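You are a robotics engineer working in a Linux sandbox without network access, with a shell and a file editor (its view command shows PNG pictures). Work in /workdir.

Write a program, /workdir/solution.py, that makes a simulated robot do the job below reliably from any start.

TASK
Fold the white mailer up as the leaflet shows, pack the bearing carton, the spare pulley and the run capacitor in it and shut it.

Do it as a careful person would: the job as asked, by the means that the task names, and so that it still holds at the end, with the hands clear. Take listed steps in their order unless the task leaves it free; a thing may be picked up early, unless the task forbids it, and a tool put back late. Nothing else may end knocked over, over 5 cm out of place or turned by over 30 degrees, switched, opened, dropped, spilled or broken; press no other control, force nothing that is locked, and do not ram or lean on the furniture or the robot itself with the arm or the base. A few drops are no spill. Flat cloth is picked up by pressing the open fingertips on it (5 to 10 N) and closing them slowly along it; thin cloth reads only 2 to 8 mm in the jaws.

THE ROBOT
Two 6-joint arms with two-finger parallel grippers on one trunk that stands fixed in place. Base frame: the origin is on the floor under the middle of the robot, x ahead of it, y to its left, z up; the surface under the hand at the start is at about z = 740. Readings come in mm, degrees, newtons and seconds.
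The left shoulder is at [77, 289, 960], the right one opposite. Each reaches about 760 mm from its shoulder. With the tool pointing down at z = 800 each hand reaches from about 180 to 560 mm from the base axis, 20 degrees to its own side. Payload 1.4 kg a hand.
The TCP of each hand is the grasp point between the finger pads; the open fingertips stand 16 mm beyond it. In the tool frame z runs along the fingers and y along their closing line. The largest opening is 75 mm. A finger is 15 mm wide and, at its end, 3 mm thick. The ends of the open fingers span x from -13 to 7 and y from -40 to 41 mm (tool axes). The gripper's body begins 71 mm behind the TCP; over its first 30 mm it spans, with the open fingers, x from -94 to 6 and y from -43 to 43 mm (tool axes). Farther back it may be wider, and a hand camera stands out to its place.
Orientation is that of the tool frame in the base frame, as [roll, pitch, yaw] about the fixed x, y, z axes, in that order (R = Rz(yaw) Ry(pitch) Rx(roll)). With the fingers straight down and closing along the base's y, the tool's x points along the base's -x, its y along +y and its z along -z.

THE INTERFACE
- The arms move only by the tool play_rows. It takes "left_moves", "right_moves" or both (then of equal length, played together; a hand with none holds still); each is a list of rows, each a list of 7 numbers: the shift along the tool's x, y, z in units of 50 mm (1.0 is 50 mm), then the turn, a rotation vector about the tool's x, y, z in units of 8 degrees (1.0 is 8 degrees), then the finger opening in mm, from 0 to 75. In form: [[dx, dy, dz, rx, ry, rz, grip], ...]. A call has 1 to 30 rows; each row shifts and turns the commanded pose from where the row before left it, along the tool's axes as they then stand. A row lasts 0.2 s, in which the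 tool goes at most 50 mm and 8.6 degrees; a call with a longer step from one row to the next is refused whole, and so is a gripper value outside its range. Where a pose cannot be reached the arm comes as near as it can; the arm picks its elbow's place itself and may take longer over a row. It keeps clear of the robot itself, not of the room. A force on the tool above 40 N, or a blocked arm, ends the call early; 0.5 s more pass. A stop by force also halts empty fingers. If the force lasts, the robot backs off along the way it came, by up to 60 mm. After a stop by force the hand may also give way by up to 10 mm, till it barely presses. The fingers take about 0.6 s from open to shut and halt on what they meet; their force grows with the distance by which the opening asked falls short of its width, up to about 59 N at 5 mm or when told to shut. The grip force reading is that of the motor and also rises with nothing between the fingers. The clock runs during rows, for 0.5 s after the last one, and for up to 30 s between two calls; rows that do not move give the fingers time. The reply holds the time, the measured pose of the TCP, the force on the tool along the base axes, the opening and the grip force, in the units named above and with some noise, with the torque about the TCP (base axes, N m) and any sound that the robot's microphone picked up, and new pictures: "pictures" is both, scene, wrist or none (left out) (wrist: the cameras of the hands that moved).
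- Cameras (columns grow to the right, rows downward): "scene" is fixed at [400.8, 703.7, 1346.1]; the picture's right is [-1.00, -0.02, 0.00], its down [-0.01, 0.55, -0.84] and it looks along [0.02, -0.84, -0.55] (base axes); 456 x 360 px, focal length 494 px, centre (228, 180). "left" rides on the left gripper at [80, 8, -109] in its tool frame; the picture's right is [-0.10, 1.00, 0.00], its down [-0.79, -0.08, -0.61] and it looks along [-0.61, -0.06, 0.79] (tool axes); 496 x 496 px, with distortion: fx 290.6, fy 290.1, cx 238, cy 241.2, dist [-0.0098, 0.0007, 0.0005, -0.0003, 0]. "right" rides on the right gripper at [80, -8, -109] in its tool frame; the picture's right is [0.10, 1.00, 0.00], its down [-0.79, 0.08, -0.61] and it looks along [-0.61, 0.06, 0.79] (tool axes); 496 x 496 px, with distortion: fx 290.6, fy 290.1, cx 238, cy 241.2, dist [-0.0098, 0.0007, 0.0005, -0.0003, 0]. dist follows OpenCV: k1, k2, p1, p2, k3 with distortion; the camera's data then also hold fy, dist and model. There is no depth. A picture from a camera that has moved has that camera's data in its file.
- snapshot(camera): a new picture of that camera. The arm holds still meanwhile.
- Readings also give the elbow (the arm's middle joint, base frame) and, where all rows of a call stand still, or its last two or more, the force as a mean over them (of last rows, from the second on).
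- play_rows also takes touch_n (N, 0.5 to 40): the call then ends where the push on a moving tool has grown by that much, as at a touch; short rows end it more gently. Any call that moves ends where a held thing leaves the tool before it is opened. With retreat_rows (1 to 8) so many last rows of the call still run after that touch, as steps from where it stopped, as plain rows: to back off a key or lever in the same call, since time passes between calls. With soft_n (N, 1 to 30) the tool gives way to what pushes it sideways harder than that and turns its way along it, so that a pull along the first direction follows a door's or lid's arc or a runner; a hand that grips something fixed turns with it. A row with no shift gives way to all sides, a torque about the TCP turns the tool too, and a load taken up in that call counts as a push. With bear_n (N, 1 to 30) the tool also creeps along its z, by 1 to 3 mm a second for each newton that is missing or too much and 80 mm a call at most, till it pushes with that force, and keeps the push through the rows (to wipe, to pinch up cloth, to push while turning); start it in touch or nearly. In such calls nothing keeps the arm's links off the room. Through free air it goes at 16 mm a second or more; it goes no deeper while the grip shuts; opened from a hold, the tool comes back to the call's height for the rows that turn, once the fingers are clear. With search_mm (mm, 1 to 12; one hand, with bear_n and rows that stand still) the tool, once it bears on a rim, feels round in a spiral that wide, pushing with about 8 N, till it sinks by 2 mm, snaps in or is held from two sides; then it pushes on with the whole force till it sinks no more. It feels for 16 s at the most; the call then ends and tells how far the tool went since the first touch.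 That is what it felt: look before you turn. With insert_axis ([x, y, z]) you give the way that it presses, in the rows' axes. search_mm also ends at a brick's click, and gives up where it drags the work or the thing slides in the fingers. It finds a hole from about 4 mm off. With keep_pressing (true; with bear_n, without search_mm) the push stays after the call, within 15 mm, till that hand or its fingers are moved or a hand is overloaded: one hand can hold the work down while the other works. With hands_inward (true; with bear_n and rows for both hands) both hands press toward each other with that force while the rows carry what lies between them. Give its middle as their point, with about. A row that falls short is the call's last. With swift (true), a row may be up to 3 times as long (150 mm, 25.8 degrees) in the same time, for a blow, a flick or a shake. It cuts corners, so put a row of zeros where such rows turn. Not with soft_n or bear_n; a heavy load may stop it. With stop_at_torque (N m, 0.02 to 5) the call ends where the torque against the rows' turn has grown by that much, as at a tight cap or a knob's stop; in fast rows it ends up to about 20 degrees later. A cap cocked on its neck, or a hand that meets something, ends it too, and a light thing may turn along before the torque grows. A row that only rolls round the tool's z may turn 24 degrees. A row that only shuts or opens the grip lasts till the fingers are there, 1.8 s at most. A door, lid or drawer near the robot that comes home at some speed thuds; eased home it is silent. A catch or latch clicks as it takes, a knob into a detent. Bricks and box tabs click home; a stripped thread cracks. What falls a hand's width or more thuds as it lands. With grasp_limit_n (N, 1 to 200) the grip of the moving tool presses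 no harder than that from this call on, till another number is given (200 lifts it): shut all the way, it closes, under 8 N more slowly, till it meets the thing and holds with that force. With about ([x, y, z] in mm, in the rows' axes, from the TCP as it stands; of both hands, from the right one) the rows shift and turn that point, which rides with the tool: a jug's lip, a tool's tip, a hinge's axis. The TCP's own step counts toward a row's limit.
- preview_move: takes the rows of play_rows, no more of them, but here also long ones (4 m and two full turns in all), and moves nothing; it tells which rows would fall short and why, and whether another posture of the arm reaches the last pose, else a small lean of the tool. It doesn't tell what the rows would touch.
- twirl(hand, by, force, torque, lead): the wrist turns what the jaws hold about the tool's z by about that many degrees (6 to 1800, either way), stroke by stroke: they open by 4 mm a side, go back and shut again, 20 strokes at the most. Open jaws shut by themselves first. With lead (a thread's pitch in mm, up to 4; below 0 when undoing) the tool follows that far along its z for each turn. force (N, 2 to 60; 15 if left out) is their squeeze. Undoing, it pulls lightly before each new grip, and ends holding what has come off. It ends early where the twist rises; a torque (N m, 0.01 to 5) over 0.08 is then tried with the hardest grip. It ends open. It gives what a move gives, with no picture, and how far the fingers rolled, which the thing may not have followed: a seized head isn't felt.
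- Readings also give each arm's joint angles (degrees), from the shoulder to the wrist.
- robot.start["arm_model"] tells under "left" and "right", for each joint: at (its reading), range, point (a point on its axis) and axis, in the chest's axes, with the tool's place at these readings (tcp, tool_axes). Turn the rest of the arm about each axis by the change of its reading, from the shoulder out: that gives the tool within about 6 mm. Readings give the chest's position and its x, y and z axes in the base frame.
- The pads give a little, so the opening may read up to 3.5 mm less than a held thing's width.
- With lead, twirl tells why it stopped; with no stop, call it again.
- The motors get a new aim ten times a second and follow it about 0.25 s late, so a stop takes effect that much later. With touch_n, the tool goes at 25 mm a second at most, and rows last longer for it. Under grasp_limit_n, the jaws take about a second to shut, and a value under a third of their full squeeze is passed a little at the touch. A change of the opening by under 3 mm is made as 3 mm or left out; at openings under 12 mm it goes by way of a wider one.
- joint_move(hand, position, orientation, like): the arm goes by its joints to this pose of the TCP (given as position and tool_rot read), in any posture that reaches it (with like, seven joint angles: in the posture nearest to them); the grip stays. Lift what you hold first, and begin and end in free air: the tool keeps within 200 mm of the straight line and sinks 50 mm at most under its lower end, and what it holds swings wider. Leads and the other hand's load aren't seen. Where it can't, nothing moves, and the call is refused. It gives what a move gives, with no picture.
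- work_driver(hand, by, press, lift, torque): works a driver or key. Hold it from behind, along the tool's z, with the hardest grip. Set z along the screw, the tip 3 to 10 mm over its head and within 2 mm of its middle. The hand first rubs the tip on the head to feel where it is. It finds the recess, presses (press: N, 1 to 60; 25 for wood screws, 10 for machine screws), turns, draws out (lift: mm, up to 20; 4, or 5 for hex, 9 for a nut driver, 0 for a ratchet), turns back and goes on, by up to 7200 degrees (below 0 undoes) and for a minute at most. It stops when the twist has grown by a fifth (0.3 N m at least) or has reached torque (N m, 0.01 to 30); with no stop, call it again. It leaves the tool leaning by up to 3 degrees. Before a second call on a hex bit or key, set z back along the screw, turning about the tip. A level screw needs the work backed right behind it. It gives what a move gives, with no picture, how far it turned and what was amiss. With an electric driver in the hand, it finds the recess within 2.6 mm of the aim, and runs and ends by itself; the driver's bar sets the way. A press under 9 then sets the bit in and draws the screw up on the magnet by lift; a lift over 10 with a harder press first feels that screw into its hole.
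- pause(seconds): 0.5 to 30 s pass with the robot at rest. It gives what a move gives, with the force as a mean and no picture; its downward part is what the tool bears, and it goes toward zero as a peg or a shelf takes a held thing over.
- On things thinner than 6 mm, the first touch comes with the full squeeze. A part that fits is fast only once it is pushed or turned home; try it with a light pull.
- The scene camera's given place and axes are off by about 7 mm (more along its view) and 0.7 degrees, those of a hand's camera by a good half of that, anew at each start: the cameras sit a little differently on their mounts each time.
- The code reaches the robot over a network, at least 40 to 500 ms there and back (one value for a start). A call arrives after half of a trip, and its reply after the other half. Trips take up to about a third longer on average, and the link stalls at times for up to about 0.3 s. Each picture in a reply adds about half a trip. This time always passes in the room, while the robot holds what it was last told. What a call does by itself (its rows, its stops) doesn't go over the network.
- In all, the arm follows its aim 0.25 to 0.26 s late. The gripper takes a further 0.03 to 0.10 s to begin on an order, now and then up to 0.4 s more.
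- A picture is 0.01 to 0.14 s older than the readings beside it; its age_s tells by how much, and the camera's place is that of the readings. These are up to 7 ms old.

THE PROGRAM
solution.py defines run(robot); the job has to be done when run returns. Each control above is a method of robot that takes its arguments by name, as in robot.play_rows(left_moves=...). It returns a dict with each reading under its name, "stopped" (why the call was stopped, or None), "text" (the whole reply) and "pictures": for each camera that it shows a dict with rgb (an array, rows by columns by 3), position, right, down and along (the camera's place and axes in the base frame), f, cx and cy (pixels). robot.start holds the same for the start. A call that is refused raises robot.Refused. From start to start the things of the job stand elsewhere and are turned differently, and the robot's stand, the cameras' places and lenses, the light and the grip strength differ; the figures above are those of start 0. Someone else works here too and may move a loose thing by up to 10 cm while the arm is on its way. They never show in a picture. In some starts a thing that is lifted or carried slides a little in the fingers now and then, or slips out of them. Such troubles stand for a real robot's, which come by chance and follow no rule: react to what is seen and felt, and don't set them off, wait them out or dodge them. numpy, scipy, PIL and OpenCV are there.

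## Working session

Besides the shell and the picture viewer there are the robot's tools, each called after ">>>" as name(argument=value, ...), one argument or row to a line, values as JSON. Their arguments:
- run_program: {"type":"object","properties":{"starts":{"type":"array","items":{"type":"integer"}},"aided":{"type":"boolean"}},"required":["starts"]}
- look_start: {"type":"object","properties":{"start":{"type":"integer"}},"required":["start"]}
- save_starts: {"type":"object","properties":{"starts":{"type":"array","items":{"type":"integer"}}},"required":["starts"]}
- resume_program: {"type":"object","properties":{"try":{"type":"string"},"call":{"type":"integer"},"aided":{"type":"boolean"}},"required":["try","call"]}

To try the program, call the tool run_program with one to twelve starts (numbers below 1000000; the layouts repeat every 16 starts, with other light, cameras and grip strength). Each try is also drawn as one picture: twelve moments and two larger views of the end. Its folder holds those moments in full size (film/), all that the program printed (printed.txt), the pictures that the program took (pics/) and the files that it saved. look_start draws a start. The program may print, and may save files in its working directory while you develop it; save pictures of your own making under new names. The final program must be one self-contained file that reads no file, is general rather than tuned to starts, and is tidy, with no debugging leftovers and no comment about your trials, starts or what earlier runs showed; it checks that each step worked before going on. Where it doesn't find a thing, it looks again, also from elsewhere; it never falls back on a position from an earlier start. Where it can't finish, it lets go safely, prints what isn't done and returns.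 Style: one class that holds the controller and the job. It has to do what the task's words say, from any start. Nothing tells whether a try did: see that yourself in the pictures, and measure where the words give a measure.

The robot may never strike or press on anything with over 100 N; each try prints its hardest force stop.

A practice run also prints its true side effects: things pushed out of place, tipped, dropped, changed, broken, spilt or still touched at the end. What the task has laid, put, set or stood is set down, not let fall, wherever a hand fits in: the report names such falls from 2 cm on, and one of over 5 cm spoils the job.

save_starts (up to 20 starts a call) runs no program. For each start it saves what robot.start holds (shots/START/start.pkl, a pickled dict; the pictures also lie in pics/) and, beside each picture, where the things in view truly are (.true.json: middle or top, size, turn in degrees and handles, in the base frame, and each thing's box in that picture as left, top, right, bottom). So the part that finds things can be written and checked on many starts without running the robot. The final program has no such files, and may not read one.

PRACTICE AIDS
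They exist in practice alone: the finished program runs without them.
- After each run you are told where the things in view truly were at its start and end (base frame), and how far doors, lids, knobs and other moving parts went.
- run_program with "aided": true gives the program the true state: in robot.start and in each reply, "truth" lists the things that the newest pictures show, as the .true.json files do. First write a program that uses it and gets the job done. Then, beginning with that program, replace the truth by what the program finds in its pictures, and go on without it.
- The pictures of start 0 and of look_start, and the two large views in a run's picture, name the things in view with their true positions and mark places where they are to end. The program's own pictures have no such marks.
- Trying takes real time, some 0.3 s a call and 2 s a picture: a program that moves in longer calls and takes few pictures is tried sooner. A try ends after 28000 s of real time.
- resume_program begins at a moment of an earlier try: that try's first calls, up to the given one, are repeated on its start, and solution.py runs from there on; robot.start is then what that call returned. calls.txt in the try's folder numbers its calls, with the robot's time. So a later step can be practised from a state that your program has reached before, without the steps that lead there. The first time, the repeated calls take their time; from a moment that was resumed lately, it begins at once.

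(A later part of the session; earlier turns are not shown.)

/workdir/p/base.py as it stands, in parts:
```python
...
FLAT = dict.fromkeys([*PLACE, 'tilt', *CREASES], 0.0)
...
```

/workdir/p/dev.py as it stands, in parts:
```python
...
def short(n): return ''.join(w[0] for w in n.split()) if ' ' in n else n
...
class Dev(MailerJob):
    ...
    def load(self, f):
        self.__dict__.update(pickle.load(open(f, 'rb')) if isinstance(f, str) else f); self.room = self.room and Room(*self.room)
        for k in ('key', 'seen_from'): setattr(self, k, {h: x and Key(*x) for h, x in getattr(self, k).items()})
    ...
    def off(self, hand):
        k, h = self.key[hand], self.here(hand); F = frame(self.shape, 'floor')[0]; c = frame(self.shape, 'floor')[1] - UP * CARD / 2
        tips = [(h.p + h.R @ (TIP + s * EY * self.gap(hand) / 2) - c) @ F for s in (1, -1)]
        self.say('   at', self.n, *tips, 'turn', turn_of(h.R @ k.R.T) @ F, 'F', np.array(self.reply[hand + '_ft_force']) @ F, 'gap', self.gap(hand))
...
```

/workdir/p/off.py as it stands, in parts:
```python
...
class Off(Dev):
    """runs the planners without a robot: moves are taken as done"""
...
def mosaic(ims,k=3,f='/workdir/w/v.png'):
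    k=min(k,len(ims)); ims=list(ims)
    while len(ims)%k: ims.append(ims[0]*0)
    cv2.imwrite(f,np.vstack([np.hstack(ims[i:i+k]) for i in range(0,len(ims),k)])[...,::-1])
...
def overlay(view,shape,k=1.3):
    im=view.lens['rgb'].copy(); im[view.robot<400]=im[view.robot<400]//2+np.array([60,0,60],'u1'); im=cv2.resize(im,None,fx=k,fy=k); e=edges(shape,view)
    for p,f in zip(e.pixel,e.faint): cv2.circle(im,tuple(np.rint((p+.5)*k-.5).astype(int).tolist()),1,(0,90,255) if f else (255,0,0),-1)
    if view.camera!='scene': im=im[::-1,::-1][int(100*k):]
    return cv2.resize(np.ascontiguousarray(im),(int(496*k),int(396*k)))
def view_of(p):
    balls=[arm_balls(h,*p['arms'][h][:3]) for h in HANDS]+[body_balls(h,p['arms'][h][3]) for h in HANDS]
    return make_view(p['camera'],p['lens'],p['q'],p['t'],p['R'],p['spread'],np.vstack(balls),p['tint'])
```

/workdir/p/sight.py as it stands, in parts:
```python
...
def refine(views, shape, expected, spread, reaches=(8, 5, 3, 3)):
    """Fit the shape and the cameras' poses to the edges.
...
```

>>> run_program(
  starts=[0,2,4,7,8,12,13,15],
  aided=true,
)

```text
start 0: the program ran to its end; ended at 1300 s after 635 calls; force stops 4, the hardest at 40 N; side effects: none; picture: runs/054_start0/film.png
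truly, at the start (base frame, mm): white mailer middle [374.0, -138.0, 741.0], turned -129.0 degrees; bearing carton middle [509.0, 118.0, 749.0], turned 107.0 degrees; white mailer inside top [377.0, -140.0, 743.0], turned -129.0 degrees; spare pulley middle [564.0, -58.0, 749.0], turned -30.0 degrees; run capacitor middle [620.0, 89.0, 750.0], turned -49.0 degrees; white mailer right outer wall middle [296.0, -235.0, 741.0], turned to -0.0 degrees (shut 90.0, open 0.0); white mailer back wall middle [445.0, -195.0, 741.0], turned to -0.0 degrees (shut 90.0, open 0.0); white mailer left front ear middle [378.0, 9.0, 741.0], turned to -0.0 degrees (shut 90.0, open 0.0); white mailer right back ear middle [371.0, -284.0, 741.0], turned to 0.0 degrees (shut 90.0, open 0.0); white mailer right wall top middle [274.0, -262.0, 741.0], turned to 0.0 degrees (shut 90.0, open 0.0); white mailer front wall middle [304.0, -81.0, 741.0], turned to 0.0 degrees (shut 90.0, open 0.0); white mailer right front ear middle [232.0, -172.0, 741.0], turned to -0.0 degrees (shut 90.0, open 0.0); white mailer right inner wall middle [252.0, -289.0, 741.0], turned to 0.0 degrees (shut 90.0, open 0.0); white mailer left outer wall middle [453.0, -40.0, 741.0], turned to -0.0 degrees (shut 90.0, open 0.0); white mailer lid middle [514.0, -250.0, 741.0], turned to -0.0 degrees (shut 90.0, open 0.0); white mailer right lid wing middle [448.0, -333.0, 741.0], turned to 0.0 degrees (shut 90.0, open 0.0)
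truly, at the end (base frame, mm): white mailer middle [377.0, -163.0, 741.0], turned -99.0 degrees; bearing carton middle [509.0, 118.0, 749.0], turned 107.0 degrees; white mailer inside top [381.0, -163.0, 743.0], turned -99.0 degrees; spare pulley middle [581.0, -57.0, 749.0], turned -28.0 degrees; run capacitor middle [620.0, 89.0, 750.0], turned -49.0 degrees; white mailer left wall top middle [392.0, -74.0, 805.0], turned to 83.4 degrees (shut 90.0, open 0.0); white mailer left front ear middle [358.0, -68.0, 773.0], turned to 89.5 degrees (shut 90.0, open 0.0); white mailer right inner wall middle [347.0, -347.0, 764.0], turned to 1.0 degrees (shut 90.0, open 0.0); white mailer right front ear middle [312.0, -266.0, 772.0], turned to 29.2 degrees (shut 90.0, open 0.0); white mailer left inner wall middle [391.0, -77.0, 774.0], turned to 95.9 degrees (shut 90.0, open 0.0); white mailer right wall top middle [351.0, -320.0, 744.0], turned to 34.2 degrees (shut 90.0, open 0.0); white mailer left outer wall middle [392.0, -70.0, 773.0], turned to 89.6 degrees (shut 90.0, open 0.0); white mailer right outer wall middle [357.0, -286.0, 742.0], turned to 0.2 degrees (shut 90.0, open 0.0); white mailer right back ear middle [395.0, -260.0, 772.0], turned to 83.3 degrees (shut 90.0, open 0.0); white mailer left back ear middle [424.0, -79.0, 772.0], turned to 89.5 degrees (shut 90.0, open 0.0); white mailer right lid wing middle [419.0, -276.0, 863.0], turned to 0.3 degrees (shut 90.0, open 0.0)
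truly, parts that move: white mailer right outer wall turns from 90 (shut) to 0 (open) degrees: -0 at the start, -0 to 7.2 on the way, 0.2 at the end; white mailer back wall turns from 90 (shut) to 0 (open) degrees: -0 at the start, -0.1 to 91.1 on the way, 89.9 at the end; white mailer left front ear turns from 90 (shut) to 0 (open) degrees: -0 at the start, -25 to 155.3 on the way, 89.5 at the end; white mailer right back ear turns from 90 (shut) to 0 (open) degrees: 0 at the start, 0 to 160 on the way, 83.3 at the end; white mailer right wall top turns from 90 (shut) to 0 (open) degrees: 0 at the start, -0.1 to 34.6 on the way, 34.2 at the end; white mailer front wall turns from 90 (shut) to 0 (open) degrees: 0 at the start, 0 to 148.4 on the way, 87.1 at the end; white mailer right front ear turns from 90 (shut) to 0 (open) degrees: -0 at the start, -25 to 161.3 on the way, 29.2 at the end; white mailer right inner wall turns from 90 (shut) to 0 (open) degrees: 0 at the start, -0.1 to 1.2 on the way, 1 at the end

start 2: the program ran to its end; ended at 1569 s after 592 calls; force stops 2, the hardest at 40 N; side effects: none; picture: runs/054_start2/film.png
truly, at the start (base frame, mm): white mailer middle [319.0, -343.0, 741.0], turned -118.0 degrees; bearing carton middle [552.0, -261.0, 749.0], turned 9.0 degrees; white mailer inside top [323.0, -345.0, 743.0], turned -118.0 degrees; spare pulley middle [681.0, -288.0, 749.0], turned -32.0 degrees; run capacitor middle [576.0, 7.0, 750.0], turned -114.0 degrees; white mailer front wall middle [240.0, -301.0, 741.0], turned to 0.0 degrees (shut 90.0, open 0.0); white mailer left front ear middle [295.0, -199.0, 741.0], turned to -0.0 degrees (shut 90.0, open 0.0); white mailer left outer wall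 middle [378.0, -232.0, 741.0], turned to -0.0 degrees (shut 90.0, open 0.0); white mailer back wall middle [400.0, -385.0, 741.0], turned to -0.0 degrees (shut 90.0, open 0.0); white mailer right front ear middle [186.0, -404.0, 741.0], turned to -0.0 degrees (shut 90.0, open 0.0); white mailer left wall top middle [394.0, -202.0, 741.0], turned to 0.0 degrees (shut 90.0, open 0.0); white mailer right outer wall middle [261.0, -453.0, 741.0], turned to -0.0 degrees (shut 90.0, open 0.0); white mailer left back ear middle [453.0, -282.0, 741.0], turned to 0.0 degrees (shut 90.0, open 0.0); white mailer left inner wall middle [410.0, -171.0, 741.0], turned to 0.0 degrees (shut 90.0, open 0.0); white mailer right wall top middle [245.0, -484.0, 741.0], turned to 0.0 degrees (shut 90.0, open 0.0); white mailer right back ear middle [344.0, -487.0, 741.0], turned to 0.0 degrees (shut 90.0, open 0.0)
truly, at the end (base frame, mm): white mailer middle [403.0, -172.0, 741.0], turned -99.0 degrees; white mailer right wall top middle [390.0, -261.0, 805.0], turned to 83.8 degrees (shut 90.0, open 0.0); white mailer left wall top middle [417.0, -82.0, 805.0], turned to 80.6 degrees (shut 90.0, open 0.0); white mailer right outer wall middle [389.0, -264.0, 773.0], turned to 89.6 degrees (shut 90.0, open 0.0); white mailer right lid wing middle [392.0, -250.0, 779.0], turned to 97.5 degrees (shut 90.0, open 0.0); white mailer right inner wall middle [390.0, -257.0, 774.0], turned to 95.5 degrees (shut 90.0, open 0.0); white mailer left outer wall middle [417.0, -79.0, 773.0], turned to 89.6 degrees (shut 90.0, open 0.0); white mailer left inner wall middle [416.0, -86.0, 775.0], turned to 98.7 degrees (shut 90.0, open 0.0); white mailer left lid wing middle [416.0, -91.0, 779.0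], turned to 91.1 degrees (shut 90.0, open 0.0); white mailer lid middle [403.0, -172.0, 802.0], turned to 91.1 degrees (shut 90.0, open 0.0); white mailer front wall middle [344.0, -163.0, 773.0], turned to 89.2 degrees (shut 90.0, open 0.0); white mailer tuck flap middle [347.0, -163.0, 772.0], turned to 88.5 degrees (shut 90.0, open 0.0); white mailer back wall middle [461.0, -180.0, 773.0], turned to 91.2 degrees (shut 90.0, open 0.0); leaflet middle [586.0, -616.0, 883.0], turned -138.0 degrees
truly, parts that move: white mailer front wall turns from 90 (shut) to 0 (open) degrees: 0 at the start, 0 to 148.9 on the way, 89.2 at the end; white mailer left front ear turns from 90 (shut) to 0 (open) degrees: -0 at the start, -25.6 to 148.1 on the way, 89.5 at the end; white mailer left outer wall turns from 90 (shut) to 0 (open) degrees: -0 at the start, -0 to 90.4 on the way, 89.6 at the end; white mailer back wall turns from 90 (shut) to 0 (open) degrees: -0 at the start, -0.1 to 92.3 on the way, 91.2 at the end; white mailer right front ear turns from 90 (shut) to 0 (open) degrees: -0 at the start, -25.6 to 157.6 on the way, 89.5 at the end; white mailer left wall top turns from 90 (shut) to 0 (open) degrees: 0 at the start, 0 to 91.8 on the way, 80.6 at the end; white mailer right outer wall turns from 90 (shut) to 0 (open) degrees: -0 at the start, -0 to 90.4 on the way, 89.6 at the end; white mailer left back ear turns from 90 (shut) to 0 (open) degrees: 0 at the start, 0 to 142.6 on the way, 89.5 at the end

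start 4: the program ran to its end; ended at 1858 s after 741 calls; force stops 4, the hardest at 46 N; side effects: none; picture: runs/054_start4/film.png
truly, at the start (base frame, mm): white mailer middle [317.0, 68.0, 741.0], turned -61.0 degrees; bearing carton middle [414.0, 365.0, 749.0], turned -73.0 degrees; white mailer inside top [320.0, 70.0, 743.0], turned -61.0 degrees; spare pulley middle [397.0, 460.0, 749.0], turned -124.0 degrees; run capacitor middle [531.0, 350.0, 750.0], turned 167.0 degrees; white mailer front wall middle [238.0, 23.0, 741.0], turned to 0.0 degrees (shut 90.0, open 0.0); white mailer right front ear middle [296.0, -77.0, 741.0], turned to -0.0 degrees (shut 90.0, open 0.0); white mailer right outer wall middle [378.0, -41.0, 741.0], turned to -0.0 degrees (shut 90.0, open 0.0); white mailer right wall top middle [395.0, -72.0, 741.0], turned to 0.0 degrees (shut 90.0, open 0.0); white mailer left front ear middle [182.0, 125.0, 741.0], turned to -0.0 degrees (shut 90.0, open 0.0); white mailer back wall middle [396.0, 112.0, 741.0], turned to -0.0 degrees (shut 90.0, open 0.0); white mailer left outer wall middle [255.0, 176.0, 741.0], turned to -0.0 degrees (shut 90.0, open 0.0); white mailer left inner wall middle [221.0, 237.0, 741.0], turned to 0.0 degrees (shut 90.0, open 0.0); white mailer right inner wall middle [412.0, -101.0, 741.0], turned to 0.0 degrees (shut 90.0, open 0.0); white mailer right back ear middle [452.0, 10.0, 741.0], turned to 0.0 degrees (shut 90.0, open 0.0); white mailer left back ear middle [337.0, 213.0, 741.0], turned to 0.0 degrees (shut 90.0, open 0.0)
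truly, at the end (base frame, mm): white mailer middle [391.0, 144.0, 741.0], turned -82.0 degrees; white mailer left wall top middle [378.0, 233.0, 805.0], turned to 81.4 degrees (shut 90.0, open 0.0); white mailer left front ear middle [345.0, 228.0, 772.0], turned to 89.5 degrees (shut 90.0, open 0.0); white mailer right wall top middle [403.0, 54.0, 805.0], turned to 78.2 degrees (shut 90.0, open 0.0); white mailer left outer wall middle [377.0, 236.0, 773.0], turned to 89.6 degrees (shut 90.0, open 0.0); white mailer left lid wing middle [380.0, 224.0, 779.0], turned to 93.4 degrees (shut 90.0, open 0.0); white mailer left inner wall middle [378.0, 229.0, 775.0], turned to 97.8 degrees (shut 90.0, open 0.0); white mailer right outer wall middle [404.0, 51.0, 773.0], turned to 89.7 degrees (shut 90.0, open 0.0); white mailer right inner wall middle [403.0, 58.0, 775.0], turned to 101.0 degrees (shut 90.0, open 0.0); white mailer right lid wing middle [402.0, 64.0, 779.0], turned to 92.9 degrees (shut 90.0, open 0.0); white mailer lid middle [391.0, 144.0, 802.0], turned to 91.1 degrees (shut 90.0, open 0.0); white mailer front wall middle [332.0, 135.0, 773.0], turned to 89.2 degrees (shut 90.0, open 0.0); white mailer tuck flap middle [335.0, 136.0, 772.0], turned to 88.5 degrees (shut 90.0, open 0.0); white mailer back wall middle [448.0, 152.0, 773.0], turned to 91.2 degrees (shut 90.0, open 0.0); leaflet middle [704.0, 55.0, 883.0], turned -94.0 degrees
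truly, parts that move: white mailer front wall turns from 90 (shut) to 0 (open) degrees: 0 at the start, 0 to 149.2 on the way, 89.2 at the end; white mailer right front ear turns from 90 (shut) to 0 (open) degrees: -0 at the start, -26.7 to 149 on the way, 89.5 at the end; white mailer right outer wall turns from 90 (shut) to 0 (open) degrees: -0 at the start, -0.6 to 90.4 on the way, 89.7 at the end; white mailer right wall top turns from 90 (shut) to 0 (open) degrees: 0 at the start, -0.1 to 89.9 on the way, 78.2 at the end; white mailer left front ear turns from 90 (shut) to 0 (open) degrees: -0 at the start, -26.7 to 165.8 on the way, 89.5 at the end; white mailer back wall turns from 90 (shut) to 0 (open) degrees: -0 at the start, -0.2 to 91.2 on the way, 91.2 at the end; white mailer left outer wall turns from 90 (shut) to 0 (open) degrees: -0 at the start, -0 to 90.4 on the way, 89.6 at the end; white mailer left inner wall turns from 90 (shut) to 0 (open) degrees: 0 at the start, 0 to 110.1 on the way, 97.8 at the end

start 7: the program ran to its end; ended at 551 s after 223 calls; force stops 2, the hardest at 40 N; side effects: none; picture: runs/054_start7/film.png
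truly, at the start (base frame, mm): white mailer middle [375.0, -196.0, 741.0], turned -138.0 degrees; bearing carton middle [743.0, -108.0, 749.0], turned -103.0 degrees; white mailer inside top [378.0, -199.0, 743.0], turned -138.0 degrees; spare pulley middle [684.0, 42.0, 749.0], turned -55.0 degrees; run capacitor middle [539.0, 53.0, 750.0], turned 41.0 degrees; white mailer front wall middle [315.0, -129.0, 741.0], turned to 0.0 degrees (shut 90.0, open 0.0); white mailer right outer wall middle [282.0, -279.0, 741.0], turned to -0.0 degrees (shut 90.0, open 0.0); white mailer right front ear middle [229.0, -207.0, 741.0], turned to -0.0 degrees (shut 90.0, open 0.0); white mailer back wall middle [436.0, -263.0, 741.0], turned to -0.0 degrees (shut 90.0, open 0.0); white mailer right wall top middle [256.0, -302.0, 741.0], turned to 0.0 degrees (shut 90.0, open 0.0); white mailer right back ear middle [348.0, -340.0, 741.0], turned to 0.0 degrees (shut 90.0, open 0.0); white mailer right inner wall middle [231.0, -325.0, 741.0], turned to 0.0 degrees (shut 90.0, open 0.0); white mailer left outer wall middle [468.0, -112.0, 741.0], turned to -0.0 degrees (shut 90.0, open 0.0); white mailer left front ear middle [402.0, -52.0, 741.0], turned to -0.0 degrees (shut 90.0, open 0.0); white mailer left back ear middle [521.0, -185.0, 741.0], turned to 0.0 degrees (shut 90.0, open 0.0); white mailer lid middle [495.0, -330.0, 741.0], turned to -0.0 degrees (shut 90.0, open 0.0)
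truly, at the end (base frame, mm): white mailer middle [383.0, -192.0, 741.0], turned -139.0 degrees; bearing carton middle [733.0, -134.0, 765.0], turned -159.0 degrees; white mailer inside top [385.0, -195.0, 743.0], turned -139.0 degrees; spare pulley middle [681.0, 43.0, 749.0], turned -55.0 degrees; run capacitor middle [539.0, 53.0, 750.0], turned 41.0 degrees; white mailer left lid wing middle [580.0, -259.0, 742.0], turned to 0.5 degrees (shut 90.0, open 0.0); white mailer left back ear middle [529.0, -183.0, 742.0], turned to 0.5 degrees (shut 90.0, open 0.0); white mailer left inner wall middle [530.0, -65.0, 742.0], turned to -0.0 degrees (shut 90.0, open 0.0); white mailer left wall top middle [504.0, -87.0, 742.0], turned to 0.0 degrees (shut 90.0, open 0.0); white mailer left outer wall middle [477.0, -110.0, 742.0], turned to 0.4 degrees (shut 90.0, open 0.0); white mailer lid middle [500.0, -328.0, 742.0], turned to 0.0 degrees (shut 90.0, open 0.0); white mailer back wall middle [442.0, -260.0, 741.0], turned to -0.0 degrees (shut 90.0, open 0.0); white mailer tuck flap middle [556.0, -392.0, 742.0], turned to 0.0 degrees (shut 90.0, open 0.0); leaflet middle [722.0, -413.0, 883.0], turned -134.0 degrees; white mailer left front ear middle [426.0, -66.0, 771.0], turned to -11.6 degrees (shut 90.0, open 0.0); white mailer front wall middle [342.0, -145.0, 773.0], turned to 84.9 degrees (shut 90.0, open 0.0)
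truly, parts that move: white mailer front wall turns from 90 (shut) to 0 (open) degrees: 0 at the start, 0 to 148.5 on the way, 84.9 at the end; white mailer right outer wall turns from 90 (shut) to 0 (open) degrees: -0 at the start, -0 to 0.5 on the way, 0.4 at the end; white mailer right front ear turns from 90 (shut) to 0 (open) degrees: -0 at the start, -25.6 to -0 on the way, -11.6 at the end; white mailer back wall turns from 90 (shut) to 0 (open) degrees: -0 at the start, -0.2 to 11.1 on the way, -0 at the end; white mailer right wall top turns from 90 (shut) to 0 (open) degrees: 0 at the start, 0 to 0 on the way, 0 at the end; white mailer right back ear turns from 90 (shut) to 0 (open) degrees: 0 at the start, 0 to 0.2 on the way, 0.2 at the end; white mailer right inner wall turns from 90 (shut) to 0 (open) degrees: 0 at the start, 0 to 0 on the way, -0 at the end; white mailer left outer wall turns from 90 (shut) to 0 (open) degrees: -0 at the start, -0 to 1.6 on the way, 0.4 at the end

start 8: the program ran to its end; ended at 1447 s after 619 calls; force stops 3, the hardest at 44 N; side effects: sk box right inner is still touched; picture: runs/054_start8/film.png
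truly, at the start (base frame, mm): white mailer middle [431.0, -81.0, 741.0], turned -56.0 degrees; bearing carton middle [383.0, 264.0, 749.0], turned 86.0 degrees; white mailer inside top [434.0, -78.0, 743.0], turned -56.0 degrees; spare pulley middle [598.0, 196.0, 749.0], turned -67.0 degrees; run capacitor middle [282.0, 175.0, 750.0], turned -97.0 degrees; white mailer left front ear middle [292.0, -34.0, 741.0], turned to -0.0 degrees (shut 90.0, open 0.0); white mailer left outer wall middle [361.0, 23.0, 741.0], turned to -0.0 degrees (shut 90.0, open 0.0); white mailer front wall middle [356.0, -131.0, 741.0], turned to 0.0 degrees (shut 90.0, open 0.0); white mailer left wall top middle [342.0, 52.0, 741.0], turned to 0.0 degrees (shut 90.0, open 0.0); white mailer left inner wall middle [323.0, 81.0, 741.0], turned to 0.0 degrees (shut 90.0, open 0.0); white mailer left back ear middle [440.0, 66.0, 741.0], turned to 0.0 degrees (shut 90.0, open 0.0); white mailer right front ear middle [422.0, -227.0, 741.0], turned to -0.0 degrees (shut 90.0, open 0.0); white mailer back wall middle [506.0, -30.0, 741.0], turned to -0.0 degrees (shut 90.0, open 0.0); white mailer left lid wing middle [522.0, 107.0, 741.0], turned to 0.0 degrees (shut 90.0, open 0.0); white mailer right outer wall middle [501.0, -184.0, 741.0], turned to -0.0 degrees (shut 90.0, open 0.0); white mailer right wall top middle [520.0, -213.0, 741.0], turned to 0.0 degrees (shut 90.0, open 0.0)
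truly, at the end (base frame, mm): white mailer middle [395.0, 142.0, 741.0], turned -81.0 degrees; bearing carton middle [512.0, 323.0, 749.0], turned 94.0 degrees; run capacitor middle [282.0, 175.0, 750.0], turned -97.0 degrees; white mailer left front ear middle [344.0, 232.0, 773.0], turned to 73.9 degrees (shut 90.0, open 0.0); white mailer right inner wall middle [424.0, -42.0, 768.0], turned to -0.2 degrees (shut 90.0, open 0.0); white mailer right front ear middle [375.0, 40.0, 773.0], turned to 73.0 degrees (shut 90.0, open 0.0); white mailer right wall top middle [420.0, -15.0, 747.0], turned to 33.2 degrees (shut 90.0, open 0.0); white mailer right outer wall middle [414.0, 19.0, 743.0], turned to 3.4 degrees (shut 90.0, open 0.0); white mailer left outer wall middle [375.0, 265.0, 742.0], turned to 0.1 degrees (shut 90.0, open 0.0); white mailer left back ear middle [440.0, 244.0, 781.0], turned to 82.4 degrees (shut 90.0, open 0.0); white mailer right back ear middle [470.0, 58.0, 781.0], turned to 80.0 degrees (shut 90.0, open 0.0); white mailer left wall top middle [370.0, 300.0, 742.0], turned to 0.0 degrees (shut 90.0, open 0.0); white mailer left inner wall middle [364.0, 334.0, 742.0], turned to -0.1 degrees (shut 90.0, open 0.0); white mailer front wall middle [335.0, 132.0, 773.0], turned to 86.5 degrees (shut 90.0, open 0.0); white mailer back wall middle [474.0, 155.0, 765.0], turned to 46.9 degrees (shut 90.0, open 0.0); white mailer left lid wing middle [519.0, 268.0, 830.0], turned to 0.4 degrees (shut 90.0, open 0.0)
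truly, parts that move: white mailer left front ear turns from 90 (shut) to 0 (open) degrees: -0 at the start, -23.7 to 155.3 on the way, 73.9 at the end; white mailer left outer wall turns from 90 (shut) to 0 (open) degrees: -0 at the start, -0 to 7.2 on the way, 0.1 at the end; white mailer front wall turns from 90 (shut) to 0 (open) degrees: 0 at the start, 0 to 148.1 on the way, 86.5 at the end; white mailer left wall top turns from 90 (shut) to 0 (open) degrees: 0 at the start, -0.1 to 0.1 on the way, 0 at the end; white mailer left inner wall turns from 90 (shut) to 0 (open) degrees: 0 at the start, -0.1 to 0 on the way, -0.1 at the end; white mailer left back ear turns from 90 (shut) to 0 (open) degrees: 0 at the start, 0 to 158.8 on the way, 82.4 at the end; white mailer right front ear turns from 90 (shut) to 0 (open) degrees: -0 at the start, -23.7 to 152 on the way, 73 at the end; white mailer back wall turns from 90 (shut) to 0 (open) degrees: -0 at the start, -0.3 to 92.3 on the way, 46.9 at the end

start 12: the program ran to its end; ended at 416 s after 202 calls; force stops 0; side effects: none; picture: runs/054_start12/film.png
truly, at the start (base frame, mm): white mailer middle [271.0, 70.0, 741.0], turned -61.0 degrees; bearing carton middle [360.0, 411.0, 749.0], turned 175.0 degrees; white mailer inside top [275.0, 72.0, 743.0], turned -61.0 degrees; spare pulley middle [433.0, 299.0, 749.0], turned -64.0 degrees; run capacitor middle [277.0, 454.0, 750.0], turned -36.0 degrees; white mailer front wall middle [192.0, 27.0, 741.0], turned to 0.0 degrees (shut 90.0, open 0.0); white mailer right outer wall middle [332.0, -39.0, 741.0], turned to -0.0 degrees (shut 90.0, open 0.0); white mailer back wall middle [351.0, 114.0, 741.0], turned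 to -0.0 degrees (shut 90.0, open 0.0); white mailer right front ear middle [249.0, -74.0, 741.0], turned to -0.0 degrees (shut 90.0, open 0.0); white mailer right wall top middle [348.0, -70.0, 741.0], turned to 0.0 degrees (shut 90.0, open 0.0); white mailer right back ear middle [405.0, 12.0, 741.0], turned to 0.0 degrees (shut 90.0, open 0.0); white mailer left outer wall middle [211.0, 180.0, 741.0], turned to -0.0 degrees (shut 90.0, open 0.0); white mailer left front ear middle [137.0, 129.0, 741.0], turned to -0.0 degrees (shut 90.0, open 0.0); white mailer right inner wall middle [365.0, -100.0, 741.0], turned to 0.0 degrees (shut 90.0, open 0.0); white mailer left back ear middle [293.0, 215.0, 741.0], turned to 0.0 degrees (shut 90.0, open 0.0); white mailer left wall top middle [194.0, 210.0, 741.0], turned to 0.0 degrees (shut 90.0, open 0.0)
truly, at the end (base frame, mm): white mailer middle [336.0, 53.0, 741.0], turned -68.0 degrees; white mailer inside top [340.0, 55.0, 743.0], turned -68.0 degrees; spare pulley middle [433.0, 299.0, 749.0], turned -64.0 degrees; run capacitor middle [277.0, 454.0, 750.0], turned -36.0 degrees; white mailer left inner wall middle [263.0, 233.0, 742.0], turned to -0.0 degrees (shut 90.0, open 0.0); white mailer left wall top middle [276.0, 201.0, 742.0], turned to -0.0 degrees (shut 90.0, open 0.0); white mailer left front ear middle [230.0, 135.0, 771.0], turned to -11.9 degrees (shut 90.0, open 0.0); white mailer left outer wall middle [289.0, 169.0, 742.0], turned to 0.5 degrees (shut 90.0, open 0.0); white mailer left back ear middle [375.0, 194.0, 742.0], turned to 0.3 degrees (shut 90.0, open 0.0); white mailer left lid wing middle [463.0, 219.0, 742.0], turned to 0.2 degrees (shut 90.0, open 0.0); white mailer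 front wall middle [279.0, 30.0, 773.0], turned to 85.3 degrees (shut 90.0, open 0.0); white mailer back wall middle [420.0, 87.0, 742.0], turned to 0.0 degrees (shut 90.0, open 0.0); white mailer right front ear middle [318.0, -79.0, 771.0], turned to -11.9 degrees (shut 90.0, open 0.0); white mailer lid middle [502.0, 121.0, 742.0], turned to -0.0 degrees (shut 90.0, open 0.0); white mailer right inner wall middle [410.0, -127.0, 742.0], turned to -0.0 degrees (shut 90.0, open 0.0); top tool cabinet drawer middle [469.0, -600.0, 872.0], slid to 0.0 (shut 0.0, open 375.0)
truly, parts that move: white mailer front wall turns from 90 (shut) to 0 (open) degrees: 0 at the start, 0 to 148.9 on the way, 85.3 at the end; white mailer right outer wall turns from 90 (shut) to 0 (open) degrees: -0 at the start, -0 to 1.4 on the way, 0.4 at the end; white mailer back wall turns from 90 (shut) to 0 (open) degrees: -0 at the start, -0.2 to 9.7 on the way, 0 at the end; white mailer right front ear turns from 90 (shut) to 0 (open) degrees: -0 at the start, -26.7 to -0 on the way, -11.9 at the end; white mailer right wall top turns from 90 (shut) to 0 (open) degrees: 0 at the start, -0.1 to 0 on the way, 0 at the end; white mailer right back ear turns from 90 (shut) to 0 (open) degrees: 0 at the start, 0 to 1.4 on the way, 1.2 at the end; white mailer left outer wall turns from 90 (shut) to 0 (open) degrees: -0 at the start, -0 to 1.3 on the way, 0.5 at the end; white mailer left front ear turns from 90 (shut) to 0 (open) degrees: -0 at the start, -11.9 to -0 on the way, -11.9 at the end

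start 13: the program ran to its end; ended at 655 s after 278 calls; force stops 3, the hardest at 40 N; side effects: none; picture: runs/054_start13/film.png
truly, at the start (base frame, mm): white mailer middle [397.0, -221.0, 741.0], turned -166.0 degrees; bearing carton middle [508.0, 82.0, 749.0], turned 50.0 degrees; white mailer inside top [398.0, -225.0, 743.0], turned -166.0 degrees; spare pulley middle [631.0, 51.0, 749.0], turned 122.0 degrees; run capacitor middle [579.0, 144.0, 750.0], turned -42.0 degrees; white mailer front wall middle [376.0, -133.0, 741.0], turned to 0.0 degrees (shut 90.0, open 0.0); white mailer right front ear middle [263.0, -161.0, 741.0], turned to -0.0 degrees (shut 90.0, open 0.0); white mailer right outer wall middle [275.0, -250.0, 741.0], turned to -0.0 degrees (shut 90.0, open 0.0); white mailer right wall top middle [241.0, -258.0, 741.0], turned to 0.0 degrees (shut 90.0, open 0.0); white mailer back wall middle [418.0, -309.0, 741.0], turned to -0.0 degrees (shut 90.0, open 0.0); white mailer right back ear middle [305.0, -335.0, 741.0], turned to 0.0 degrees (shut 90.0, open 0.0); white mailer right inner wall middle [208.0, -266.0, 741.0], turned to 0.0 degrees (shut 90.0, open 0.0); white mailer left front ear middle [489.0, -107.0, 741.0], turned to -0.0 degrees (shut 90.0, open 0.0); white mailer left outer wall middle [518.0, -191.0, 741.0], turned to -0.0 degrees (shut 90.0, open 0.0); white mailer left back ear middle [531.0, -280.0, 741.0], turned to 0.0 degrees (shut 90.0, open 0.0); white mailer left wall top middle [552.0, -183.0, 741.0], turned to 0.0 degrees (shut 90.0, open 0.0)
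truly, at the end (base frame, mm): white mailer middle [390.0, -155.0, 741.0], turned -94.0 degrees; bearing carton middle [508.0, 82.0, 749.0], turned 50.0 degrees; white mailer inside top [394.0, -155.0, 743.0], turned -94.0 degrees; spare pulley middle [631.0, 51.0, 749.0], turned 122.0 degrees; run capacitor middle [579.0, 144.0, 750.0], turned -42.0 degrees; white mailer right front ear middle [313.0, -265.0, 771.0], turned to -13.0 degrees (shut 90.0, open 0.0); white mailer right outer wall middle [380.0, -279.0, 742.0], turned to 0.2 degrees (shut 90.0, open 0.0); white mailer right back ear middle [451.0, -255.0, 780.0], turned to 78.8 degrees (shut 90.0, open 0.0); white mailer right wall top middle [378.0, -314.0, 742.0], turned to 0.0 degrees (shut 90.0, open 0.0); white mailer front wall middle [327.0, -150.0, 772.0], turned to 83.0 degrees (shut 90.0, open 0.0); white mailer right inner wall middle [375.0, -348.0, 742.0], turned to -0.1 degrees (shut 90.0, open 0.0); white mailer back wall middle [474.0, -161.0, 760.0], turned to 35.6 degrees (shut 90.0, open 0.0); white mailer right lid wing middle [539.0, -271.0, 812.0], turned to 0.4 degrees (shut 90.0, open 0.0); white mailer lid middle [546.0, -166.0, 811.0], turned to -0.4 degrees (shut 90.0, open 0.0); white mailer left back ear middle [465.0, -67.0, 780.0], turned to 82.9 degrees (shut 90.0, open 0.0); white mailer left front ear middle [330.0, -34.0, 771.0], turned to -13.0 degrees (shut 90.0, open 0.0)
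truly, parts that move: white mailer front wall turns from 90 (shut) to 0 (open) degrees: 0 at the start, 0 to 149.6 on the way, 83 at the end; white mailer right front ear turns from 90 (shut) to 0 (open) degrees: -0 at the start, -28.1 to -0 on the way, -13 at the end; white mailer right outer wall turns from 90 (shut) to 0 (open) degrees: -0 at the start, -0 to 1.3 on the way, 0.2 at the end; white mailer right wall top turns from 90 (shut) to 0 (open) degrees: 0 at the start, -0.1 to 0.1 on the way, 0 at the end; white mailer back wall turns from 90 (shut) to 0 (open) degrees: -0 at the start, -0.1 to 86.4 on the way, 35.6 at the end; white mailer right back ear turns from 90 (shut) to 0 (open) degrees: 0 at the start, 0 to 158.3 on the way, 78.8 at the end; white mailer right inner wall turns from 90 (shut) to 0 (open) degrees: 0 at the start, -0.1 to 0 on the way, -0.1 at the end; white mailer left front ear turns from 90 (shut) to 0 (open) degrees: -0 at the start, -28.1 to -0 on the way, -13 at the end

start 15: the program ran to its end; ended at 1763 s after 711 calls; force stops 2, the hardest at 43 N; side effects: none; picture: runs/054_start15/film.png
truly, at the start (base frame, mm): white mailer middle [285.0, 84.0, 741.0], turned -73.0 degrees; bearing carton middle [498.0, 456.0, 749.0], turned 144.0 degrees; white mailer inside top [289.0, 85.0, 743.0], turned -73.0 degrees; spare pulley middle [502.0, 301.0, 749.0], turned 152.0 degrees; run capacitor middle [323.0, 439.0, 750.0], turned 28.0 degrees; white mailer right outer wall middle [321.0, -36.0, 741.0], turned to -0.0 degrees (shut 90.0, open 0.0); white mailer right front ear middle [234.0, -53.0, 741.0], turned to -0.0 degrees (shut 90.0, open 0.0); white mailer front wall middle [199.0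, 58.0, 741.0], turned to 0.0 degrees (shut 90.0, open 0.0); white mailer right wall top middle [332.0, -69.0, 741.0], turned to 0.0 degrees (shut 90.0, open 0.0); white mailer right back ear middle [404.0, -1.0, 741.0], turned to 0.0 degrees (shut 90.0, open 0.0); white mailer right inner wall middle [341.0, -102.0, 741.0], turned to 0.0 degrees (shut 90.0, open 0.0); white mailer back wall middle [372.0, 110.0, 741.0], turned to -0.0 degrees (shut 90.0, open 0.0); white mailer left inner wall middle [229.0, 270.0, 741.0], turned to 0.0 degrees (shut 90.0, open 0.0); white mailer left back ear middle [337.0, 221.0, 741.0], turned to 0.0 degrees (shut 90.0, open 0.0); white mailer left wall top middle [239.0, 237.0, 741.0], turned to 0.0 degrees (shut 90.0, open 0.0); white mailer left lid wing middle [427.0, 237.0, 741.0], turned to 0.0 degrees (shut 90.0, open 0.0)
truly, at the end (base frame, mm): white mailer middle [422.0, 145.0, 741.0], turned -82.0 degrees; white mailer left wall top middle [410.0, 235.0, 805.0], turned to 81.8 degrees (shut 90.0, open 0.0); white mailer left front ear middle [377.0, 230.0, 772.0], turned to 89.5 degrees (shut 90.0, open 0.0); white mailer right wall top middle [434.0, 56.0, 805.0], turned to 86.6 degrees (shut 90.0, open 0.0); white mailer left outer wall middle [410.0, 238.0, 773.0], turned to 89.6 degrees (shut 90.0, open 0.0); white mailer left lid wing middle [412.0, 226.0, 779.0], turned to 91.7 degrees (shut 90.0, open 0.0); white mailer left inner wall middle [411.0, 231.0, 774.0], turned to 97.4 degrees (shut 90.0, open 0.0); white mailer right outer wall middle [435.0, 53.0, 773.0], turned to 89.6 degrees (shut 90.0, open 0.0); white mailer right lid wing middle [434.0, 64.0, 779.0], turned to 89.6 degrees (shut 90.0,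 open 0.0); white mailer right inner wall middle [434.0, 60.0, 774.0], turned to 92.7 degrees (shut 90.0, open 0.0); white mailer lid middle [422.0, 145.0, 802.0], turned to 91.1 degrees (shut 90.0, open 0.0); white mailer front wall middle [363.0, 137.0, 773.0], turned to 89.2 degrees (shut 90.0, open 0.0); white mailer tuck flap middle [366.0, 138.0, 772.0], turned to 88.5 degrees (shut 90.0, open 0.0); white mailer back wall middle [480.0, 153.0, 773.0], turned to 91.2 degrees (shut 90.0, open 0.0); leaflet middle [715.0, 107.0, 883.0], turned -90.0 degrees
truly, parts that move: white mailer right outer wall turns from 90 (shut) to 0 (open) degrees: -0 at the start, -0.2 to 90.4 on the way, 89.6 at the end; white mailer right front ear turns from 90 (shut) to 0 (open) degrees: -0 at the start, -26.2 to 148.5 on the way, 89.5 at the end; white mailer front wall turns from 90 (shut) to 0 (open) degrees: 0 at the start, 0 to 148.7 on the way, 89.2 at the end; white mailer right wall top turns from 90 (shut) to 0 (open) degrees: 0 at the start, -0.1 to 89.8 on the way, 86.6 at the end; white mailer right back ear turns from 90 (shut) to 0 (open) degrees: 0 at the start, 0 to 156.8 on the way, 89.5 at the end; white mailer right inner wall turns from 90 (shut) to 0 (open) degrees: 0 at the start, -0.1 to 110.1 on the way, 92.7 at the end; white mailer back wall turns from 90 (shut) to 0 (open) degrees: -0 at the start, -0.4 to 91.2 on the way, 91.2 at the end; white mailer left inner wall turns from 90 (shut) to 0 (open) degrees: 0 at the start, 0 to 108.5 on the way, 97.4 at the end
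```

```bash
cd /workdir && cp -r p p_v4
for d in runs/054*; do echo $d $(tail -1 $d/out.txt) $(grep -c TROUBLE $d/out.txt) $(grep STUCK $d/out.txt); done
cat > w/s.sh <<'E'
# s.sh run from to [width]
sed 's/  */ /g; s/\[ /[/g; s/\.\([] ]\)/\1/g; s,\.0\b,,g; s/ (the readings.*//; s/; the commanded.*//; s/the force on the tool passed its limit at//; s/stopped in row/row/; s/ hand)/)/; s/front=/f=/; s/back=/b=/' /workdir/runs/$1/out.txt | awk -v a=$2 -v b=$3 '{if($2+0>0 && $1!="plan")n=$2+0; if(n>=a && n<=b) print}' | grep -v '^==' | cut -c1-${4:-150}
E
sh w/s.sh 054_start13 262 999; echo; sh w/s.sh 054_start12 88 999 | grep -v "plan . pinch"| head -50
```

```text
runs/054_start0 END 635 2409s, in calls 2253s 3 STUCK could not make the second side wall: the tabs of the right wall do not catch
runs/054_start12 END 202 696s, in calls 554s 20 STUCK could not fold the left back ear: the right hand has no room
runs/054_start13 END 278 1037s, in calls 924s 12 STUCK could not make the first side wall: could not fold the left front ear: the right hand has no room
runs/054_start15 END 711 2983s, in calls 2674s 1
runs/054_start2 END 592 2622s, in calls 2387s 1
runs/054_start4 END 741 3284s, in calls 2920s 3
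runs/054_start7 END 223 815s, in calls 647s 20 STUCK could not fold the left back ear: the right hand has no room
runs/054_start8 END 619 2608s, in calls 2392s 3 STUCK could not make the first side wall: the tabs of the right wall do not catch
# 262 r 2 [390 -154 -94] f=83 b=36 lfe=-13 lbe=83 rfe=-13 rbe=79 !! front:46 rbe:6 
TROUBLE 262 fold the left front ear the right hand has no room
# 264 r 2 [390 -154 -94] f=83 b=36 lfe=-13 lbe=83 rfe=-13 rbe=79 !! front:46 rbe:6 
TROUBLE 264 fold the left front ear the right hand has no room
# 266 r 2 [390 -154 -94] f=83 b=36 lfe=-13 lbe=83 rfe=-13 rbe=79 !! front:46 rbe:6 
TROUBLE 266 fold the left front ear the right hand has no room
# 268 r 2 [390 -154 -94] f=83 b=36 lfe=-13 lbe=83 rfe=-13 rbe=79 !! front:46 rbe:6 
TROUBLE 268 make the first side wall could not fold the left front ear: the right hand has no room
# 270 r 2 [390 -154 -94] f=83 b=36 lfe=-13 lbe=83 rfe=-13 rbe=79 !! front:46 rbe:6 
TROUBLE 270 fold the left front ear the right hand has no room
# 272 r 2 [390 -154 -94] f=83 b=36 lfe=-13 lbe=83 rfe=-13 rbe=79 !! front:46 rbe:6 
TROUBLE 272 fold the left front ear the right hand has no room
# 274 r 2 [390 -154 -94] f=83 b=36 lfe=-13 lbe=83 rfe=-13 rbe=79 !! front:46 rbe:6 
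TROUBLE 274 fold the left front ear the right hand has no room
# 276 r 2 [390 -154 -94] f=83 b=36 lfe=-13 lbe=83 rfe=-13 rbe=79 !! front:46 rbe:6 
TROUBLE 276 make the first side wall could not fold the left front ear: the right hand has no room
# 278 r 2 [390 -154 -94] f=83 b=36 lfe=-13 lbe=83 rfe=-13 rbe=79 !! front:46 rbe:6 
STUCK could not make the first side wall: could not fold the left front ear: the right hand has no room
END 278 1037s, in calls 924s

TXT 89 right hand out of reach, approached as far as the arm can: row 3 (row 3: the arm would meet the robot's body; short by 10 mm and 3 degrees)
# 95 l 2 [351 37 -58] run:12/-87 
# 102 l 2 [350 36 -58] f=5 run:12/-87 g[67]
# 105 l 2 [350 37 -58] f=5 run:12/-87 
# 112 l 2 [348 36 -58] f=18 run:12/-87 g[68]
# 120 l 2 [349 36 -58] f=24 run:12/-87 g[68]
# 127 l 2 [348 35 -58] f=42 run:12/-87 g[10]
 plan l overbending q6 gap2 1 [46 -21 27 41]
TXT 130 row 9 (left): the held thing left the tool
TXT 131 stopped (left): the held thing left the tool
TXT 132 row 1 (left): the held thing left the tool
TXT 133 stopped (left): the held thing left the tool
TXT 134 row 1 (left): the held thing left the tool
# 143 l 2 [348 29 -58] f=80 lfe=-5 rfe=-10 !! rfe:6 run:12/-87 g[2]
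 plan l overbending q8 gap3 1 [6 -20 25 7]
# 153 l 2 [347 29 -57] f=85 lfe=-12 rfe=-12 run:12/-87 g[2]
 SLIDE 153 [348 60 -68]
 plan l sliding q25 gap24 1 [0 0]
# 161 l 2 [348 57 -68] f=85 lfe=-12 rfe=-12 run:12/-87 g[2]
TROUBLE 162 fold the left back ear the right hand has no room
# 164 l 2 [347 57 -68] f=85 lfe=-12 rfe=-12 run:12/-87 
TROUBLE 164 fold the left back ear the right hand has no room
# 166 l 2 [347 57 -68] f=85 lfe=-12 rfe=-12 run:12/-87 
TROUBLE 166 fold the left back ear the right hand has no room
# 168 l 2 [347 57 -68] f=85 lfe=-12 rfe=-12 run:12/-87 
TROUBLE 168 fold the left back ear the right hand has no room
# 170 l 2 [347 57 -68] f=85 lfe=-12 rfe=-12 run:12/-87 
TROUBLE 170 fold the left back ear the right hand has no room
# 172 l 2 [347 57 -68] f=85 lfe=-12 rfe=-12 run:12/-87 
TROUBLE 172 fold the left back ear the right hand has no room
# 174 l 2 [347 57 -68] f=85 lfe=-12 rfe=-12 run:12/-87 
TROUBLE 174 fold the left back ear the right hand has no room
# 176 l 2 [347 57 -68] f=85 lfe=-12 rfe=-12 run:12/-87 
TROUBLE 176 fold the left back ear the right hand has no room
# 178 l 2 [347 57 -68] f=85 lfe=-12 rfe=-12 run:12/-87 
TROUBLE 178 fold the left back ear the right hand has no room
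# 180 l 2 [347 57 -68] f=85 lfe=-12 rfe=-12 run:12/-87 
TROUBLE 180 fold the left back ear the right hand has no room
# 182 l 2 [347 57 -68] f=85 lfe=-12 rfe=-12 run:12/-87 
TROUBLE 182 fold the left back ear the right hand has no room
# 184 l 2 [347 57 -68] f=85 lfe=-12 rfe=-12 run:12/-87 
TROUBLE 184 fold the left back ear the right hand has no room
# 186 l 2 [347 57 -68] f=85 lfe=-12 rfe=-12 run:12/-87 
TROUBLE 186 fold the left back ear the right hand has no room
# 188 l 2 [347 57 -68] f=85 lfe=-12 rfe=-12 run:12/-87 
TROUBLE 188 fold the left back ear the right hand has no room
# 190 l 2 [347 57 -68] f=85 lfe=-12 rfe=-12 run:12/-87 
TROUBLE 190 fold the left back ear the right hand has no room
# 192 l 2 [347 57 -68] f=85 lfe=-12 rfe=-12 run:12/-87 
TROUBLE 192 fold the left back ear the right hand has no room
```

```bash
cd /workdir && sh w/s.sh 054_start13 235 262; cat > w/t6.py <<'E'
exec(open('/workdir/p/off.py').read())
# show the fit of observe pickles: run n [n..]
run=sys.argv[1]; ims=[]; S=Off(sorted(glob.glob(f'/workdir/runs/{run}/st*.pkl'))[0],True)
for n in sys.argv[2:]:
    D=pickle.load(open(f'/workdir/runs/{run}/ob{n}.pkl','rb')); V=[view_of(p) for p in D['pics']]
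    f=refine(V,D['after'],D['after'],{k:.3 for k in FLAT}); print(n,[v.camera for v in V],round(f.score),round(f.found,2),f.lost,{short(k):round(v) for k,v in D['before']['shape'].items() if abs(v)>3},{short(k):round(v) for k,v in D['after'].items() if abs(v)>3})
    ims+=[overlay(v,D['after'],1.0) for v in f.views]
mosaic(ims,3 if len(ims)>4 else 2)
E
```

```text
# 240 r 2 [384 -152 -97] f=86 b=34 lfe=-13 lbe=83 rfe=-13 rbe=84 !! front:42 run:20/-90 g[2]
 plan r holding_front q3 gap7 -1 [44 44]
# 244 r 2 [384 -152 -97] f=86 b=34 lfe=-13 lbe=83 rfe=-13 rbe=84 !! front:43 
TROUBLE 248 fold the left front ear the right hand did not catch the card
# 251 r 2 [386 -152 -96] f=83 b=35 lfe=-13 lbe=83 rfe=-13 rbe=82 !! front:46 g[0]
 plan r holding_front q1 gap2 -1 [33 50]
TROUBLE 255 fold the left front ear the right hand did not catch the card
# 258 r 2 [390 -154 -94] f=83 b=36 lfe=-13 lbe=83 rfe=-13 rbe=79 !! front:46 rbe:6 g[0]
TROUBLE 258 fold the left front ear the right hand has no room
# 260 r 2 [390 -154 -94] f=83 b=36 lfe=-13 lbe=83 rfe=-13 rbe=79 !! front:46 rbe:6 
TROUBLE 260 make the first side wall could not fold the left front ear: the right hand has no room
# 262 r 2 [390 -154 -94] f=83 b=36 lfe=-13 lbe=83 rfe=-13 rbe=79 !! front:46 rbe:6 
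TROUBLE 262 fold the left front ear the right hand has no room
```

```bash
cd /workdir && python3 w/t6.py 054_start13 240 260
```

```text
240 ['right', 'left'] 117 0.69 ['left front ear'] {'x': 380, 'y': -150, 'yaw': -96, 'front': 86, 'back': 38, 'lfe': -13, 'lbe': 83, 'rfe': -12, 'rbe': 85} {'x': 381, 'y': -153, 'yaw': -97, 'front': 128, 'back': 35, 'lfe': -12, 'lbe': 82, 'rfe': -12, 'rbe': 84}
260 ['right', 'left'] 78 0.62 ['left front ear', 'right front ear'] {'x': 389, 'y': -155, 'yaw': -95, 'front': 129, 'back': 35, 'lfe': -12, 'lbe': 83, 'rfe': -12, 'rbe': 84} {'x': 390, 'y': -155, 'yaw': -95, 'front': 129, 'back': 36, 'lfe': -12, 'lbe': 83, 'rfe': -12, 'rbe': 84}
```

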